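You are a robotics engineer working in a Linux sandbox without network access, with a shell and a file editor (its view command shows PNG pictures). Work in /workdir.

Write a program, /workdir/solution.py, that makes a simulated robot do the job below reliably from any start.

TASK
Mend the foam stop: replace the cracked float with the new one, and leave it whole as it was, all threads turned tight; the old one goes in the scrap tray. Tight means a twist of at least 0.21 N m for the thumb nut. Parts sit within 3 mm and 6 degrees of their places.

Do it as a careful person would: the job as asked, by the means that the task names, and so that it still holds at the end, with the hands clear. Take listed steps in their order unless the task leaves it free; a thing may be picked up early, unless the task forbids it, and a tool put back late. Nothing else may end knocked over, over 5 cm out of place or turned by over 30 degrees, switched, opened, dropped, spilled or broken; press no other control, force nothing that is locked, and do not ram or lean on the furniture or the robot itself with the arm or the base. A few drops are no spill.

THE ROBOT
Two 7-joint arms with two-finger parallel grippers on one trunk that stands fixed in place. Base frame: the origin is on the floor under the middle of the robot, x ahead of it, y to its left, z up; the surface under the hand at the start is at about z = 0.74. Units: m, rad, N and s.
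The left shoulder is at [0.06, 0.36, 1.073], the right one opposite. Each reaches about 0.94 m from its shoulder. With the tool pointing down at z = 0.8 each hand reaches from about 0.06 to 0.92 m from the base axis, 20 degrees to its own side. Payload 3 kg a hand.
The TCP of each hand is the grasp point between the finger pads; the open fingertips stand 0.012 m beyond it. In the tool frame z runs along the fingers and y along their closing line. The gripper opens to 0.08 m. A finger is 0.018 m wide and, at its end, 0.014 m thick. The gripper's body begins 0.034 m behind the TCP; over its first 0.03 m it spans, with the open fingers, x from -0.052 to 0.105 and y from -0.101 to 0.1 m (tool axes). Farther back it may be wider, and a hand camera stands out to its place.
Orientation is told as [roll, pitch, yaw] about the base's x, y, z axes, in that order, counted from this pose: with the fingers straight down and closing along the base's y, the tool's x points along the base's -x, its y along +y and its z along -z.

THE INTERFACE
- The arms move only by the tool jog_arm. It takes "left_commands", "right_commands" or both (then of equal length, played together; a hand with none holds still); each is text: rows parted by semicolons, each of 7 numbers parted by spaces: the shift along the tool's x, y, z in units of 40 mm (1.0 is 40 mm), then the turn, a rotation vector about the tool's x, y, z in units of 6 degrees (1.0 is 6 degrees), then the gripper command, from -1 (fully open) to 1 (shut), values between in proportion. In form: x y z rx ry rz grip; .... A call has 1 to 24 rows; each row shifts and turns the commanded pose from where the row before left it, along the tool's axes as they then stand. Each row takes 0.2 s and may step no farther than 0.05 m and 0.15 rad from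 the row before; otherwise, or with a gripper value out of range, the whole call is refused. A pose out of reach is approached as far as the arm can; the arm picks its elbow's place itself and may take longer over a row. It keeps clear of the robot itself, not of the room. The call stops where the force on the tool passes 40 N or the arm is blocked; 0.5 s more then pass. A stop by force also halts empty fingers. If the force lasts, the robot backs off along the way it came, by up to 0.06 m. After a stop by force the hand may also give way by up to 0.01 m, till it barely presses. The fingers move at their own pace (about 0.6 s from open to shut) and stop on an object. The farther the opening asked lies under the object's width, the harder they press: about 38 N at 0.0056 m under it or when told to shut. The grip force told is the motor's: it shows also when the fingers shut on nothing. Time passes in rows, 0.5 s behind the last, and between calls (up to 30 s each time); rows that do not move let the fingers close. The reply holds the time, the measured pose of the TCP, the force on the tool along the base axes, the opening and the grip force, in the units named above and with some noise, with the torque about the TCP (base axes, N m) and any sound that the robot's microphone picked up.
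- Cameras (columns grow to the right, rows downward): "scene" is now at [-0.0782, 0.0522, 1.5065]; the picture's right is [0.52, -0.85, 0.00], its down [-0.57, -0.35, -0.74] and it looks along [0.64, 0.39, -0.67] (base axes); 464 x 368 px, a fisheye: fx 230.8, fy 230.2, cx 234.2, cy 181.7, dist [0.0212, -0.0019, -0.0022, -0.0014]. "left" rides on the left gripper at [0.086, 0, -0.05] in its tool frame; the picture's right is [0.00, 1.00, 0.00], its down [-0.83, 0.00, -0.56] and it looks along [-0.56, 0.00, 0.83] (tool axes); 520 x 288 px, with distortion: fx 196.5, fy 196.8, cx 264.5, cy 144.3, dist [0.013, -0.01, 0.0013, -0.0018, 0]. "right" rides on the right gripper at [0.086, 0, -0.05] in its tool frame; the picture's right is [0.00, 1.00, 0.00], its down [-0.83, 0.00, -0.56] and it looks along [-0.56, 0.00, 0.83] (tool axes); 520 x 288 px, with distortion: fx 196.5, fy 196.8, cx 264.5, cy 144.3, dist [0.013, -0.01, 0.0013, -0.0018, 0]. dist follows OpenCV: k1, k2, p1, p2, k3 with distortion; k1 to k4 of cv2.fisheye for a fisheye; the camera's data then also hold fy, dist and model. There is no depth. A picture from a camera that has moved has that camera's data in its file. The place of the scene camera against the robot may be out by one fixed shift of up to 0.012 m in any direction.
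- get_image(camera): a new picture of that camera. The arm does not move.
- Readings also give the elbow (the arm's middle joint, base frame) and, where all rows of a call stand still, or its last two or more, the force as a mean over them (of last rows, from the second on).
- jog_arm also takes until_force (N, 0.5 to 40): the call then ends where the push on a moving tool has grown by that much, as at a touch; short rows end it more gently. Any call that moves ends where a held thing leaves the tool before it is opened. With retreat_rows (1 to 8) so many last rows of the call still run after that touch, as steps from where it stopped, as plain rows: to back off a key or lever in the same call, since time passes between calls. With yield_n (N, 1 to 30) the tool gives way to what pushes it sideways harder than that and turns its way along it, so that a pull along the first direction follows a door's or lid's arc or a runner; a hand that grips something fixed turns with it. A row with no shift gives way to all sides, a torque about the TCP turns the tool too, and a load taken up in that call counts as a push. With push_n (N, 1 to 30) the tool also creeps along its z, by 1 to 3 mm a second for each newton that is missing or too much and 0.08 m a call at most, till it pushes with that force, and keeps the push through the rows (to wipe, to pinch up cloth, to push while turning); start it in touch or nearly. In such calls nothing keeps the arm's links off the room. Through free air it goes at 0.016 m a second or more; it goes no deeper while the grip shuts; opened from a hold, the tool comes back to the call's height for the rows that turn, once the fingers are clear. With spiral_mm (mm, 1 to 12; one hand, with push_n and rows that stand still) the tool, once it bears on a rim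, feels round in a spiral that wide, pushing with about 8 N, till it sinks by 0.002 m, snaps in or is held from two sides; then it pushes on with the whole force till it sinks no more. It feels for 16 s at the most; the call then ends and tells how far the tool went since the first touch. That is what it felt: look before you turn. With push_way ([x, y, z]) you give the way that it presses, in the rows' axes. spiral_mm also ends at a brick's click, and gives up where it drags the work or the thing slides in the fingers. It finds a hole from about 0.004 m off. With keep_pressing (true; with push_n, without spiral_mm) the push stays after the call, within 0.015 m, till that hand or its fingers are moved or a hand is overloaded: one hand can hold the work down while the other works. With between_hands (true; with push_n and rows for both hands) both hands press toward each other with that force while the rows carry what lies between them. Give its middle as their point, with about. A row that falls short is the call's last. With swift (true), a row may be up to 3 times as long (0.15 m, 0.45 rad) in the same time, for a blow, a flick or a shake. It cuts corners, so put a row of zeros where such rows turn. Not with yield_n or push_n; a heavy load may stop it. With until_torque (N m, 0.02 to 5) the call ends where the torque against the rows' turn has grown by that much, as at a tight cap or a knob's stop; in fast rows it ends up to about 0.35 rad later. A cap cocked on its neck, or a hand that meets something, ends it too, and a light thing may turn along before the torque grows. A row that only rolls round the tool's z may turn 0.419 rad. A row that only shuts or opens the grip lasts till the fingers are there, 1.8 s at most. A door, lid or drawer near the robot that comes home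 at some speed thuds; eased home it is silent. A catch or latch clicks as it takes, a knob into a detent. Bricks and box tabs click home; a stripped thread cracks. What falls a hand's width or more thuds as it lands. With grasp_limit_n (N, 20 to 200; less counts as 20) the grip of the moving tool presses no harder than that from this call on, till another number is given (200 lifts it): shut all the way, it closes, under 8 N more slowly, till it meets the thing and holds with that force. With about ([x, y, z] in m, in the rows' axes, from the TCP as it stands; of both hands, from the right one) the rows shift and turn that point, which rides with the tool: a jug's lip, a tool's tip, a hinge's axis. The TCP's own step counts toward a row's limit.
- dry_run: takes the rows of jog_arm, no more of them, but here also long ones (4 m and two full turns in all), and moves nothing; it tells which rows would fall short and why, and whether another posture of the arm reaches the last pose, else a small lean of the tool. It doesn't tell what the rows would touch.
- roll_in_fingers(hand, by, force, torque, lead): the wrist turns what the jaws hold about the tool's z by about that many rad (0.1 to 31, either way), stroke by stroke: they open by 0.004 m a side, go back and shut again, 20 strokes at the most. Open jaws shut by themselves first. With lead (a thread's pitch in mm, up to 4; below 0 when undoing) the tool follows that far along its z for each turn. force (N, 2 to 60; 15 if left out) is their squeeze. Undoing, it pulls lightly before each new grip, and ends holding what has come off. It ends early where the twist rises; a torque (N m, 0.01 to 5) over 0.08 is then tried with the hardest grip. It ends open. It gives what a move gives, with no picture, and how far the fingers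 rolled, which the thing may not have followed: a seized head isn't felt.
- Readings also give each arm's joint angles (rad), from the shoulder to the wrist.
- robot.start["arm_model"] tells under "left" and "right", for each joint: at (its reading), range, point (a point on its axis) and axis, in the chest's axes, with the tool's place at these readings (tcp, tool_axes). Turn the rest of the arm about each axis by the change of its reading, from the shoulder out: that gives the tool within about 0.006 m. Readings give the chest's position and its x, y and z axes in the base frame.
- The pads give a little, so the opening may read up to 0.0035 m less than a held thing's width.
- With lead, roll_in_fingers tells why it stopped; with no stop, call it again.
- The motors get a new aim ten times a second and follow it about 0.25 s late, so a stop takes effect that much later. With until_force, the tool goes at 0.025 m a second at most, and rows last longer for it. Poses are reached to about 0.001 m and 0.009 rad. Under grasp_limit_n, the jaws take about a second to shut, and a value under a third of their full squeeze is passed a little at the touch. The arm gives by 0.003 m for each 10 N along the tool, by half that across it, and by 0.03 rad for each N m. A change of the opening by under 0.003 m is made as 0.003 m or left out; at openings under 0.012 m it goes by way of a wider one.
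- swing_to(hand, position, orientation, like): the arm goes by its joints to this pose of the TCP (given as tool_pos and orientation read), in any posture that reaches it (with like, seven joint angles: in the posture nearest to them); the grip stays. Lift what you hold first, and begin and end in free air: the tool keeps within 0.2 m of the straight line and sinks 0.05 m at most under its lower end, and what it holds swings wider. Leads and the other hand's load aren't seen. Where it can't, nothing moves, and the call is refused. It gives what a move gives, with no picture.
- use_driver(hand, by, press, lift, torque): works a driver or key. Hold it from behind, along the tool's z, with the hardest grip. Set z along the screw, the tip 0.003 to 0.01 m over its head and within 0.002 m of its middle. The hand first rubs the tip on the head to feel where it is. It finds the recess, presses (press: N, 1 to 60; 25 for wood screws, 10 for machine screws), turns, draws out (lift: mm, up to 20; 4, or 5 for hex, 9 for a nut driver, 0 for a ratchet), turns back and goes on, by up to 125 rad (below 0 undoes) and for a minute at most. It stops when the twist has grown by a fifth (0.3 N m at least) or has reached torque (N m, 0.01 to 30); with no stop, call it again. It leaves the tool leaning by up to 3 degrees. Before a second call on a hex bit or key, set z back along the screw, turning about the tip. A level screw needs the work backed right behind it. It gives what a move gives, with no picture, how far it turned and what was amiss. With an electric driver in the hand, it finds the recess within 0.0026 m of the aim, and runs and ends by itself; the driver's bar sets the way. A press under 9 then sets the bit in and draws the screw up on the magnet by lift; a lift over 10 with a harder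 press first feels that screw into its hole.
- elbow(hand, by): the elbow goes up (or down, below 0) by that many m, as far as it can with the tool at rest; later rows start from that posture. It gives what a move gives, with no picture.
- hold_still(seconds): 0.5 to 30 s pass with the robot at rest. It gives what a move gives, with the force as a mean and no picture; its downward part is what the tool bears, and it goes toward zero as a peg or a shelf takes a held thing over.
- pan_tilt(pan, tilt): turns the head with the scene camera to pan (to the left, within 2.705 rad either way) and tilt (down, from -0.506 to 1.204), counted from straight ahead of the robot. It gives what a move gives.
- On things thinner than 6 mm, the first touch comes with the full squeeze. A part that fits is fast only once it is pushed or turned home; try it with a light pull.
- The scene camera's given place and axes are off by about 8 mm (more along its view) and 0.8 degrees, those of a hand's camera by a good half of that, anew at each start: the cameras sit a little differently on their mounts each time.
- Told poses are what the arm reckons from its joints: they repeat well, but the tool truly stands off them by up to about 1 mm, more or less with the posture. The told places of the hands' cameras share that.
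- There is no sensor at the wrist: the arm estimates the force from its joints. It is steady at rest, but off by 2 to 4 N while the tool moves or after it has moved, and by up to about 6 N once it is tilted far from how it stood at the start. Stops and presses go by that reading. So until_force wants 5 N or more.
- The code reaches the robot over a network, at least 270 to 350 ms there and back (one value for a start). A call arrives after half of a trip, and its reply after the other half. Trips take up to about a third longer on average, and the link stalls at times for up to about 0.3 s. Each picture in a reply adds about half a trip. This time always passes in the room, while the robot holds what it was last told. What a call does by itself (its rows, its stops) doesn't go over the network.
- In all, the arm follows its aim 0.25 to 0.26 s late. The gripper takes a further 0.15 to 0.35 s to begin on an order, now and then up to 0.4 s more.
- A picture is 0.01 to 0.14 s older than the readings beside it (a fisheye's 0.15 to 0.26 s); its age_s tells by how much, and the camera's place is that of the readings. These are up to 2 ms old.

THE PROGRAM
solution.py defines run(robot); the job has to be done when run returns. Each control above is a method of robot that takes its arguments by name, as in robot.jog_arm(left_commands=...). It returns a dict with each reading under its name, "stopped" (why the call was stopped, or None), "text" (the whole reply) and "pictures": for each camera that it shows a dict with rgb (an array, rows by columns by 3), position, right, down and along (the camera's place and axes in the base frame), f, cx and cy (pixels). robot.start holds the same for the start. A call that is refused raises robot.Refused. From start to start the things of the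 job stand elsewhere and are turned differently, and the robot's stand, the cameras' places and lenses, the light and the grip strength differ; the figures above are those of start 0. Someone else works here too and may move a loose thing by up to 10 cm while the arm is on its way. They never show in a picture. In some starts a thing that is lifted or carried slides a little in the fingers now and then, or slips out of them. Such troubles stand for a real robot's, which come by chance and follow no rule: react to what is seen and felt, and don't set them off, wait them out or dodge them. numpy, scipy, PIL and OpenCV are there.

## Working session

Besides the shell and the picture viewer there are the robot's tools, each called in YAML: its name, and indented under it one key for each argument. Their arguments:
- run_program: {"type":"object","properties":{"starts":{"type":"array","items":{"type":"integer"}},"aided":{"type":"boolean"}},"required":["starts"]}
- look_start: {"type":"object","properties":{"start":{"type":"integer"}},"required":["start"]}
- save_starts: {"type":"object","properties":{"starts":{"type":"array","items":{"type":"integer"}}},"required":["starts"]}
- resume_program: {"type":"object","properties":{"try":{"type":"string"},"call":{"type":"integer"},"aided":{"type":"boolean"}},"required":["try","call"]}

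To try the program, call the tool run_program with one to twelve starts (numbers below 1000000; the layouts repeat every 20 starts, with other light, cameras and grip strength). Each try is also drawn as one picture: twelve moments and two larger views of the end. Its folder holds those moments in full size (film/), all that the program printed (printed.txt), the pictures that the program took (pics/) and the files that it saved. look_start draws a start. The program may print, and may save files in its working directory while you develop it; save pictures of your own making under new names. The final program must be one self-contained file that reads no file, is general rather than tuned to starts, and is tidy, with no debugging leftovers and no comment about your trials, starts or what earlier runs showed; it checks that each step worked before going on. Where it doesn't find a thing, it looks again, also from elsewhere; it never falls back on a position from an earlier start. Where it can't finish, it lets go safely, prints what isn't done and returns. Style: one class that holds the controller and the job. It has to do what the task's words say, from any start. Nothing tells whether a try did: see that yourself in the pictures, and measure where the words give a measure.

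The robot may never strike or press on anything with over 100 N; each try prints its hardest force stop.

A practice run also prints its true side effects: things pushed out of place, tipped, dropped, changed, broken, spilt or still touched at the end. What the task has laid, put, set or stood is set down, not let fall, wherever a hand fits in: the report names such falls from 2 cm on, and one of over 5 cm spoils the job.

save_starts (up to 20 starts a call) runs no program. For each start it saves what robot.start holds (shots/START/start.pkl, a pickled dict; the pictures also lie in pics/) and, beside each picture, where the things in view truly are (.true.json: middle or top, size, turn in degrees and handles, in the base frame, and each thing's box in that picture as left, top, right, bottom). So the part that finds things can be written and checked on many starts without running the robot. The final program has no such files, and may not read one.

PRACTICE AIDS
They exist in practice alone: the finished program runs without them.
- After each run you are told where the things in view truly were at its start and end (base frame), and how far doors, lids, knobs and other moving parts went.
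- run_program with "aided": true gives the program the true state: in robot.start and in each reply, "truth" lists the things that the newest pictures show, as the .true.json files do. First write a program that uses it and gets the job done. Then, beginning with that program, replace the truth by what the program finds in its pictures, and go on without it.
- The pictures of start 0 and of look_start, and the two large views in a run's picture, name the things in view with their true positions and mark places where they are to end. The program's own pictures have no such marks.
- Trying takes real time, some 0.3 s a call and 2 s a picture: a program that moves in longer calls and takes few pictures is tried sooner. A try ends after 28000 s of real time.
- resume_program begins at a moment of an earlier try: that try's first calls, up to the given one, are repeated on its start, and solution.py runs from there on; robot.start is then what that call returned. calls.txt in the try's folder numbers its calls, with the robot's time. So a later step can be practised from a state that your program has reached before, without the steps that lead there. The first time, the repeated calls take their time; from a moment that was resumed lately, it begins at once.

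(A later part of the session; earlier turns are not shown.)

View /workdir/pics/a.png

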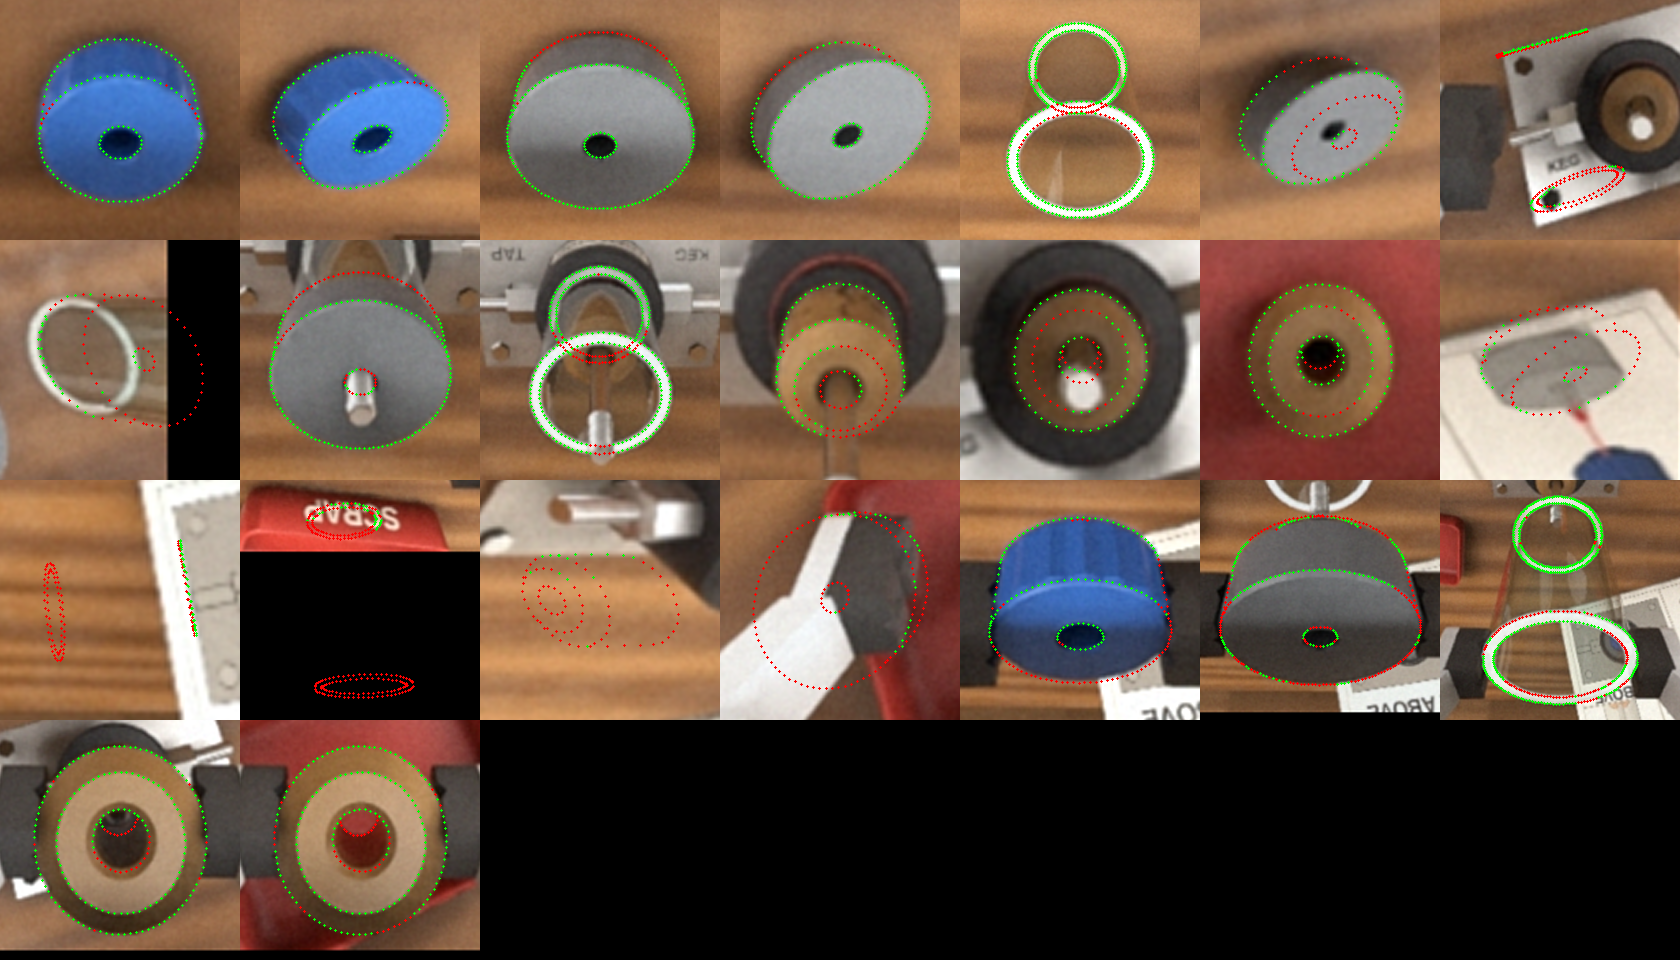

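```bash
cd /workdir; ls; ls dev; wc dev/main.py; sed -n 1,420p dev/main.py
```

```text
dev
pics
runs
shots
solution.py
start0
dbg.py
e1.py
e2.py
e3.py
e4.py
e5.py
e6.py
e7.py
e8.py
e9.py
io_.py
kin.py
lib0.py
lib1.py
main.py
mk.sh
mont.py
off.py
t1.py
t2.py
t3.py
t4.py
t5.py
t6.py
t7.py
t8.py
t9.py
vis.py
 1042  6671 54653 dev/main.py
"""Mends the foam stop: the thumb nut, the head and the sight tube come off, the cracked float goes into
the scrap tray, the new float goes onto the rod, and the rest goes back with the nut turned tight.

The hand cameras are calibrated on the nut; parts are found by fitting the edges of their turned shapes
to the pictures. A hand's pose is [x, y, z, roll, tilt, yaw], as the robot reads it.
"""
from types import SimpleNamespace

import cv2
import numpy as np
from scipy.spatial.transform import Rotation

UP = np.array([0.0, 0.0, 1.0])
SIDE = {"left": 1, "right": -1}
SHOULDER = {hand: np.array([0.06, 0.36 * side]) for hand, side in SIDE.items()}
WRIST_TURNS = np.radians(np.arange(-105, 196, 15))  # yaw of the right hand against its arm; the left is mirrored
TILT, BACK_TILT = 0.87, -0.45  # how far a hand can lean either way at the table; TILT takes the palm past the rod
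HOVER = 0.085  # height over a grip from which a part is looked at
SEEN = 0.3  # share of its edges by which a part counts as seen


def turned_part(label, sections, seat, tilt, rise, reversible):
    """A round part: its half sections (radius and height in mm, anticlockwise), the height of its middle
    over the table when fitted, and the hand's tilt and height over that middle for fitting it."""
    sections = np.array(sections, float) / 1000
    return SimpleNamespace(label=label, sections=sections, radius=sections[..., 0].max(), half=sections[..., 1].max(),
                           seat=seat, tilt=tilt, rise=rise, reversible=reversible)


NUT = [[(4.2, -10), (9, -10), (9, -3.5), (16.4, -3.5), (16.4, 10), (4.2, 10)]]
HEAD = [[(4.6, -13), (20, -13), (20, -5), (27, -5), (26.6, 13), (4.6, 13)]]
TUBE_RIMS = [[(22.3, h), (25.5, h), (25.5, h + 1), (22.3, h + 1)] for h in (-40, 39)]
FLOAT = [[(5.3, -19), (12, -19), (17, -13.8), (17, 13.8), (12, 19), (5.3, 19)]]
PARTS = {
    "nut": turned_part("thumb nut", NUT, 0.153, 0.0, 0.005, False),
    "head": turned_part("chamber head", HEAD, 0.130, 0.0, 0.003, False),
    "tube": turned_part("sight tube", TUBE_RIMS, 0.085, TILT, 0.024, True),
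    "old": turned_part("cracked float", FLOAT, 0.072, TILT, 0.008, True),
    "new": turned_part("new float", FLOAT, 0.072, TILT, 0.007, True),
}
ROD_TOP, THREAD, PITCH_MM, TIGHT = 0.157, 0.007, 1.25, 0.21  # THREAD: the nut's travel from loose to home
PLATE, TRAY, TRAY_HEIGHT, TRAY_FLOOR = (0.14, 0.10), (0.13, 0.10), 0.028, 0.004
TALL = 0.28  # height granted to whatever else stands on the table

CELL = 0.003
GRID = np.stack(np.meshgrid(np.arange(0.12, 1.1, CELL), np.arange(-0.7, 0.7, CELL), indexing="ij"), axis=-1)


# Geometry

def unit(vectors):
    return vectors / np.maximum(np.linalg.norm(vectors, axis=-1, keepdims=True), 1e-12)


def ramp(x, zero, one):
    return np.clip((x - zero) / (one - zero), 0.0, 1.0)


def wrap(angle):
    return (angle + np.pi) % (2 * np.pi) - np.pi


def level(angle):
    """Level unit vectors with these headings."""
    return np.stack([np.cos(angle), np.sin(angle), np.zeros_like(angle)], axis=-1)


def heading(vector):
    return np.arctan2(vector[1], vector[0])


def gap(a, b):
    """Distance as seen from above."""
    return np.linalg.norm(a[..., :2] - b[..., :2], axis=-1)


def circle(radius, height, count):
    return radius * level(np.linspace(0, 2 * np.pi, count, endpoint=False)) + height * UP


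def turn(vector):
    return cv2.Rodrigues(np.asarray(vector, float))[0]


def frame_of(axis):
    """Axes (columns) whose third is `axis`."""
    x = unit(np.cross([0.0, 1.0, 0.0] if abs(axis[1]) < 0.9 else [1.0, 0.0, 0.0], axis))
    return np.column_stack([x, np.cross(axis, x), axis])


def tool_axes(pose):
    return Rotation.from_euler("xyz", pose[..., 3:]).as_matrix() * [-1, 1, -1]


def shifted(pose, shift):
    return pose + np.r_[shift, 0, 0, 0]


def half_height(name, axis):
    """Half the height that a part takes up with its axis this way."""
    kind = PARTS[name]
    return kind.half * abs(axis[2]) + kind.radius * np.hypot(axis[0], axis[1])


def resting_axes(name, step):
    """The ways a part can rest on the table: on an end, or on its side at headings `step` apart."""
    if PARTS[name].reversible:
        return [UP, *level(np.arange(0, np.pi, step))]
    return [UP, -UP, *level(np.arange(0, 2 * np.pi, step))]


def righting_tilt(name, tilt, axis):
    """For a part with this axis in the tool's axes: the tilt at which to set it down, and the quarter turns
    it is then still from upright. None for those where no tilt brings it nearer than the present one."""
    upright = np.arctan2(-axis[0], axis[2]) + np.pi
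    upright = tilt + (wrap(2 * (upright - tilt)) / 2 if PARTS[name].reversible else wrap(upright - tilt))
    nearest = np.clip(upright, BACK_TILT, TILT + 0.1)
    if abs(upright - nearest) > 0.1:
        nearest = np.clip(upright, BACK_TILT, TILT)
    for quarters in (0, 1):
        if abs(abs(upright - nearest) - quarters * np.pi / 2) < 0.33 and (not quarters or abs(nearest - tilt) > 1):
            return nearest, quarters
    return tilt, None


def hand_points(opening):
    """Points on the fingers, palm, camera and wrist, in the tool's axes."""
    fingers = [(x, side * (opening / 2 + y), z) for x in (-0.009, 0.009) for side in (-1, 1)
               for y, z in ((0, 0.012), (0.014, 0.012), (0.02, -0.012))]
    palm = [(x, y, z) for y in np.linspace(-0.101, 0.101, 17)
            for x, z in ((-0.032, -0.044), (-0.02, -0.034), (0, -0.034), (0.02, -0.034), (0.032, -0.044))]
    boxes = [(x, y, z) for y in (-0.018, 0, 0.018)
             for x, z in ((-0.04, -0.05), (-0.052, -0.05), (-0.052, -0.07), (-0.052, -0.09), (0.055, -0.07),
                          (0.072, -0.04), (0.093, -0.04), (0.112, -0.04), (0.112, -0.085))]
    return np.vstack([fingers, palm, boxes, *(circle(0.072, z, 24) for z in (-0.1, -0.14, -0.2, -0.28))])


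def strain(hand, pose):
    """A rough measure of how awkward a pose is for the arm: stretched, folded, or with the wrist bent or wound."""
    along = tool_axes(pose)[:, 2]
    wrist = pose[:2] - 0.21 * along[:2] - SHOULDER[hand]
    wound = SIDE[hand] * (heading(pose[:2] - SHOULDER[hand]) - pose[5])
    return (((np.linalg.norm(wrist) - 0.54) / 0.23) ** 4 + ((wound - 0.8) / 2.9) ** 4
            + 8 * max(along[:2] @ unit(wrist) - 0.3, 0) ** 2)


# Pictures

def make_view(picture, pose, opening):
    """A hand camera's picture, with that hand's pose and opening and a colour cue (0 to 1) for each thing."""
    rgb = picture["rgb"].astype(np.float32)
    soft = cv2.GaussianBlur(rgb, (0, 0), 0.8)
    log = np.log(soft + 8)
    a, b, value = log[..., 0] - log[..., 1], log[..., 1] - log[..., 2], soft.max(axis=2)
    wood = ramp(a + b, 0.2, 0.35) * ramp(np.abs(a - b), 0.25, 0.17) * ramp(a + b, 1.1, 0.95)
    yellow = b - a - np.sum((b - a) * wood) / max(wood.sum(), 1)
    cues = {
        "wood": wood,
        "tray": ramp(a - b, 0.3, 0.5) * ramp(a, 0.45, 0.6),
        "nut": ramp(-(a + b), 0.25, 0.6),
        "head": ramp(np.hypot(a, b), 0.30, 0.16) * ramp(value, 215, 180),
        "tube": ramp(cv2.morphologyEx(soft.min(axis=2), cv2.MORPH_TOPHAT, np.ones((17, 17), np.uint8)), 25, 90),
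        "old": ramp(yellow, -0.2, 0.15) * ramp(a + b, 0.2, 0.35) * ramp(np.minimum(a, b - 0.1), 0.5, 0.4),
        "new": ramp(a + b, 0.78, 0.98) * ramp(b - 0.5 * a, 0.0, 0.12) * ramp(a, 0.36, 0.44) * ramp(value, 50, 90),
    }
    return SimpleNamespace(
        lab=cv2.cvtColor(cv2.GaussianBlur(rgb, (0, 0), 0.6) / 255, cv2.COLOR_RGB2Lab), cues=cues,
        eye=np.array(picture["position"], float),
        axes=np.array([picture["right"], picture["down"], picture["along"]], float),
        focal=np.array([picture["f"], picture["fy"]]), middle=np.array([picture["cx"], picture["cy"]]),
        dist=np.array(picture["dist"], float), tcp=pose[:3], tool=tool_axes(pose), opening=opening)


def remount(view, error):
    """The view with its camera shifted by error[:3] and turned by error[3:], in its own axes."""
    return SimpleNamespace(**{**vars(view), "eye": view.eye + error[:3] @ view.axes,
                              "axes": turn(error[3:]) @ view.axes})


def project(view, points):
    """Pixels of points in the base frame; far outside the picture for what the lens does not cover."""
    q = (points - view.eye) @ view.axes.T
    depth = np.maximum(q[..., 2], 1e-6)
    x, y = q[..., 0] / depth, q[..., 1] / depth
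    r2 = np.minimum(x * x + y * y, 4.0)
    k1, k2, p1, p2, k3 = view.dist
    gain = 1 + r2 * (k1 + r2 * (k2 + r2 * k3))
    bent = np.stack([x * gain + 2 * p1 * x * y + p2 * (r2 + 2 * x * x),
                     y * gain + p1 * (r2 + 2 * y * y) + 2 * p2 * x * y], axis=-1)
    return np.where((r2 < 4.0)[..., None], bent * view.focal + view.middle, -1e3)


def sample(image, pixels):
    at = pixels.astype(np.float32)
    return cv2.remap(image, at[..., 0], at[..., 1], cv2.INTER_LINEAR, borderMode=cv2.BORDER_REPLICATE)


def in_sight(view, points):
    """The points' pixels, and which of them lie in the picture and are not hidden by the hand's own fingers."""
    pixels = project(view, points)
    height, width = view.lab.shape[:2]
    seen = np.all((pixels > 1) & (pixels < [width - 2, height - 2]), axis=-1)
    eye = (view.eye - view.tcp) @ view.tool
    ray = (points - view.eye) @ view.tool
    for x in (0.011, -0.011):
        share = (x - eye[0]) / np.minimum(ray[..., 0], -1e-6)
        y, z = np.abs(eye[1] + share * ray[..., 1]) - view.opening / 2, eye[2] + share * ray[..., 2]
        seen &= ~((share < 1) & (z < 0.014) & (y > -0.001) & (y < 0.02 + np.maximum(-z, 0)))
    return pixels, seen


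def plan_view(view, cue, height):
    """A cue as it lies on the grid at this height, 0 where that is out of sight, and the cells in sight."""
    pixels, seen = in_sight(view, np.dstack([GRID, np.full(GRID.shape[:2], height)]))
    return sample(cue, pixels) * seen, seen


def blobs(plan, radius):
    """High where a patch of about that radius stands out on the grid."""
    return cv2.GaussianBlur(plan, (0, 0), 0.75 * radius / CELL) - cv2.GaussianBlur(plan, (0, 0), 1.9 * radius / CELL)


def peaks(plan, least, count):
    """Height and place of the highest peaks on the grid, highest first."""
    cells = np.argwhere((plan > least) & (plan == cv2.dilate(plan, np.ones((11, 11), np.uint8))))
    return sorted(((plan[i, j], GRID[i, j]) for i, j in cells), key=lambda peak: -peak[0])[:count]


def match_rectangle(plan, size, allowed):
    """The rectangle, centred on an allowed cell, where `plan` is most positive inside and most negative
    just outside: how well it matches (up to 1), its middle and its heading."""
    steps = np.arange(-36, 37) * CELL
    offsets = np.stack(np.meshgrid(steps, steps, indexing="ij"), axis=-1)
    best = (-1.0, None, None)
    for angle in np.radians(np.arange(0, 180, 6)):
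        beyond = np.max(np.abs(offsets @ turn(angle * UP)[:2, :2]) - np.array(size) / 2, axis=-1)
        kernel = (beyond < 0) * 1.0 - ((beyond > 0) & (beyond < 0.02))
        match = cv2.filter2D(plan, -1, kernel / np.abs(kernel).sum(), borderType=cv2.BORDER_CONSTANT) * allowed
        if match.max() > best[0]:
            best = (match.max(), GRID[np.unravel_index(match.argmax(), match.shape)], angle)
    return best


def inside_section(section, points):
    """Which points (in the part's axes) lie in the solid that the section sweeps."""
    r, h = np.hypot(points[..., 0], points[..., 1]), points[..., 2]
    inside = np.zeros(r.shape, bool)
    for (r0, h0), (r1, h1) in zip(section, np.roll(section, -1, axis=0)):
        if h0 != h1:
            inside ^= ((h0 > h) != (h1 > h)) & (r < r0 + (h - h0) * (r1 - r0) / (h1 - h0))
    return inside


def edge_points(name, eye, focal):
    """Edges of a part as seen from `eye`, in the part's axes: points, outward directions, tangents,
    and which of them lie on its outline."""
    spacing = max(2.0 * np.linalg.norm(eye) / focal, 0.0012)
    opaque, edges = name != "tube", []
    for section in PARTS[name].sections:
        sides = np.roll(section, -1, axis=0) - section
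        normals = unit(np.column_stack([sides[:, 1], -sides[:, 0]]))
        for i, (r, h) in enumerate(section):
            if sides[i - 1, 0] * sides[i, 1] > sides[i - 1, 1] * sides[i, 0]:
                radial = circle(1, 0, int(2 * np.pi * r / spacing) + 6)
                ring = r * radial + h * UP
                faces = [n[0] * radial + n[1] * UP for n in (normals[i - 1], normals[i])]
                facing = sum(np.sum(face * (eye - ring), axis=1) > 0 for face in faces)
                keep = facing >= 1 if opaque else facing == 1
                edges.append([a[keep] for a in (ring, sum(faces), np.cross(UP, radial), (facing == 1) & (r > 0.008))])
            if normals[i, 0] > 0.1 and opaque:
                cosine = (r - normals[i, 1] / normals[i, 0] * (eye[2] - h)) / max(np.hypot(*eye[:2]), 1e-9)
                for sign in (1, -1) if abs(cosine) < 1 else ():
                    radial = level(heading(eye) + sign * np.arccos(cosine))
                    along = sides[i, 0] * radial + sides[i, 1] * UP
                    count = int(np.linalg.norm(np.cross(along, unit(eye))) / spacing)
                    line = r * radial + h * UP + (np.arange(count) + 0.5)[:, None] / max(count, 1) * along
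                    face = normals[i, 0] * radial + normals[i, 1] * UP
                    edges.append([line, 0 * line + face, 0 * line + unit(along), np.ones(count, bool)])
    points, outward, tangents, outline = (np.concatenate(column) for column in zip(*edges))
    if not opaque:
        return points, outward, tangents, outline
    steps = np.geomspace(0.0008, 0.05, 14)[:, None, None] * unit(eye - points)
    lifted = points + 0.0002 * unit(outward)
    free = ~inside_section(PARTS[name].sections[0], lifted + steps).any(axis=0)
    outline &= ~inside_section(PARTS[name].sections[0], lifted - steps).any(axis=0)
    return points[free], outward[free], tangents[free], outline[free]


def find_edges(view, name, centre, frame, reach):
    """Searches `reach` pixels across each modelled edge. Returns the model's points (in the part's axes),
    the directions of search, the pixels found and their weights."""
    local, outward, tangent, outline = edge_points(name, (view.eye - centre) @ frame, view.focal[0])
    points = centre + local @ frame.T
    pixels, seen = in_sight(view, points)
    across = unit(project(view, points + 1e-4 * tangent @ frame.T) - pixels)[:, ::-1] * [1, -1]
    across *= np.sign(np.sum(across * (project(view, points + 1e-4 * outward @ frame.T) - pixels), axis=1))[:, None]
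    offsets = np.arange(-reach - 1.5, reach + 1.6, 0.5)
    lines = pixels[:, None] + offsets[None, :, None] * across[:, None]
    lab, cue = sample(view.lab, lines), sample(view.cues[name], lines)
    slope = np.linalg.norm(lab[:, 4:-2] - lab[:, 2:-4], axis=2)
    gate = np.where(outline[:, None], np.clip(cue[:, :-6] - 0.8 * cue[:, 6:], 0, 1),
                    np.maximum(cue[:, :-6], cue[:, 6:]))
    offsets = offsets[3:-3]
    peak = np.zeros(slope.shape, bool)
    peak[:, 1:-1] = (slope[:, 1:-1] >= slope[:, :-2]) & (slope[:, 1:-1] > slope[:, 2:])
    merit = np.sqrt(slope) * gate * peak * np.exp(-0.5 * (offsets / reach) ** 2)
    best, row = np.clip(merit.argmax(axis=1), 1, len(offsets) - 2), np.arange(len(local))
    low, top, high = slope[row, best - 1], slope[row, best], slope[row, best + 1]
    shift = offsets[best] + 0.25 * np.clip((low - high) / np.minimum(low - 2 * top + high, -1e-6), -1, 1)
    weight = ramp(top, 1.5, 5.0) * ramp(gate[row, best], 0.1, 0.5) * peak[row, best] * seen
    return local, across, pixels + shift[:, None] * across, weight


def fit_edges(scene, spread, reaches=(0.008, 0.006, 0.004, 0.002, 0.001, 0.001)):
    """Adjusts the unknowns x, zero within `spread` beforehand, till the modelled edges lie on those in the
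    pictures. scene(x) lists (view, name, centre, frame). Returns x and the share of the edges matched."""
    x, score = np.zeros(len(spread)), 0.0
    scale = np.mean([view.focal[0] / np.linalg.norm(centre - view.eye) for view, _, centre, _ in scene(x)])
    for reach in np.clip(np.round(scale * np.array(reaches)), 2, 30):
        found = [find_edges(*item, reach) for item in scene(x)]
        weight = np.concatenate([edges[3] for edges in found])
        if weight.mean() < 0.1:
            return x, 0.0

        def misses(values):
            return np.concatenate([np.sum((project(view, centre + local @ frame.T) - pixels) * across, axis=1)
                                   for (view, _, centre, frame), (local, across, pixels, _) in zip(scene(values), found)])

        miss = misses(x)
        slopes = np.column_stack([(misses(x + step) - miss) / 0.01 for step in np.diag(0.01 * spread)])
        move = np.zeros(len(x))
        for width in reach * np.array([0.6, 0.4, 0.3, 0.3]):
            weighted = slopes.T * weight / (1 + ((miss + slopes @ move) / width) ** 2) ** 2
            move = -np.linalg.solve(weighted @ slopes + 4 * np.eye(len(x)), weighted @ miss + 4 * x / spread)
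        x = x + move * spread
        score = np.mean(weight * np.exp(-0.5 * ((miss + slopes @ move) / 0.8) ** 2))
    return x, score


def fit_part(view, name, centre, axis, spread, basis=np.eye(3)):
    """The part's pose near the given one. `spread` tells how far it may be shifted along, and turned about,
    the columns of `basis`."""
    start = frame_of(axis)

    def pose(x):
        return centre + basis @ x[:3], turn(basis @ x[3:]) @ start

    x, score = fit_edges(lambda x: [(view, name, *pose(x))], np.array(spread))
    centre, frame = pose(x)
    return SimpleNamespace(centre=centre, axis=frame[:, 2], score=score)


def best_fit(fits):
    """The fit that matches best, or None if none matches."""
    return max((fit for fit in fits if fit.score > SEEN), key=lambda fit: fit.score, default=None)


class FoamStopJob:
    """The controller and the job. A step that goes wrong raises RuntimeError and is tried again."""

    def __init__(self, robot):
        self.robot = robot
        self.state = robot.start
        self.aim = {hand: self.measured(hand) for hand in SIDE}  # the poses as commanded
        self.jaws = dict.fromkeys(SIDE, 0.08)  # the openings as commanded
        self.mount = {hand: np.zeros(6) for hand in SIDE}  # how each camera sits off its told place
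        self.table = 0.74
        self.rod = {}  # foot of the rod's axis, as each hand finds it
        self.pipes = None  # heading of the stop's two fittings
        self.tray = None
        self.parts = dict.fromkeys(PARTS)  # where each part rests; None while it is held or lost
        self.held = None
        self.wood_room = self.tall_room = self.surface = None  # maps of the table

    # Moving

    def measured(self, hand):
        """The hand's pose as read, its yaw unwound by the last joint's angle."""
        pose = np.r_[self.state[f"{hand}_tool_pos"], self.state[f"{hand}_orientation"]]
        wrist = pose[:3] - 0.21 * tool_axes(pose)[:, 2]
        wound = heading(wrist[:2] - SHOULDER[hand]) + SIDE[hand] * self.state[f"{hand}_joint angles"][6]
        pose[5] = wound + wrap(pose[5] - wound)
        return pose

    def command(self, hand, control, goal=None, /, **options):
        """Calls a control that moves `hand`, to `goal` if that is known. Returns why it was stopped, if it was."""
        self.state = getattr(self.robot, control)(**options)
        pose, stopped = self.measured(hand), self.state["stopped"]
        if goal is not None and np.all(np.abs(pose - goal) < [0.0025] * 3 + [0.025] * 3):
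            pose = goal + 0.3 * (pose - goal)
        self.aim[hand] = pose
        if self.held and ("left the tool" in (stopped or "") or not self.grips(self.held.hand, self.held.name)):
            name, self.held = self.held.name, None
            raise RuntimeError(f"the {PARTS[name].label} has slipped out of the fingers")
        return stopped

    def rows(self, hand, poses):
        axes = tool_axes(poses)
        shifts = np.einsum("ni,nij->nj", np.diff(poses[:, :3], axis=0), axes[:-1]) / 0.04
        turns = Rotation.from_matrix(axes[:-1].transpose(0, 2, 1) @ axes[1:]).as_rotvec() / np.radians(6)
        grip = np.full(len(shifts), 1 - self.jaws[hand] / 0.04)
        return {f"{hand}_commands": "; ".join(" ".join(f"{value:.5f}" for value in row)
                                              for row in np.column_stack([shifts, turns, grip]))}

    @staticmethod
    def line(start, goal, stride, swing):
        change = goal - start
        count = max(np.linalg.norm(change[:3]) / stride, np.linalg.norm(change[3:]) / swing, 1)
        return np.linspace(start, goal, int(np.ceil(count)) + 1)

    def jog(self, hand, goal, stride, swing=0.13, **options):
        """Goes straight to `goal` in rows of that size. Returns why it was stopped, if it was."""
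        poses = self.line(self.aim[hand], goal, stride, swing)
        for first in range(0, len(poses) - 1, 24):
            part = poses[first:first + 25]
            stopped = self.command(hand, "jog_arm", part[-1], **self.rows(hand, part), **options)
            if stopped:
                return stopped
        return None
```

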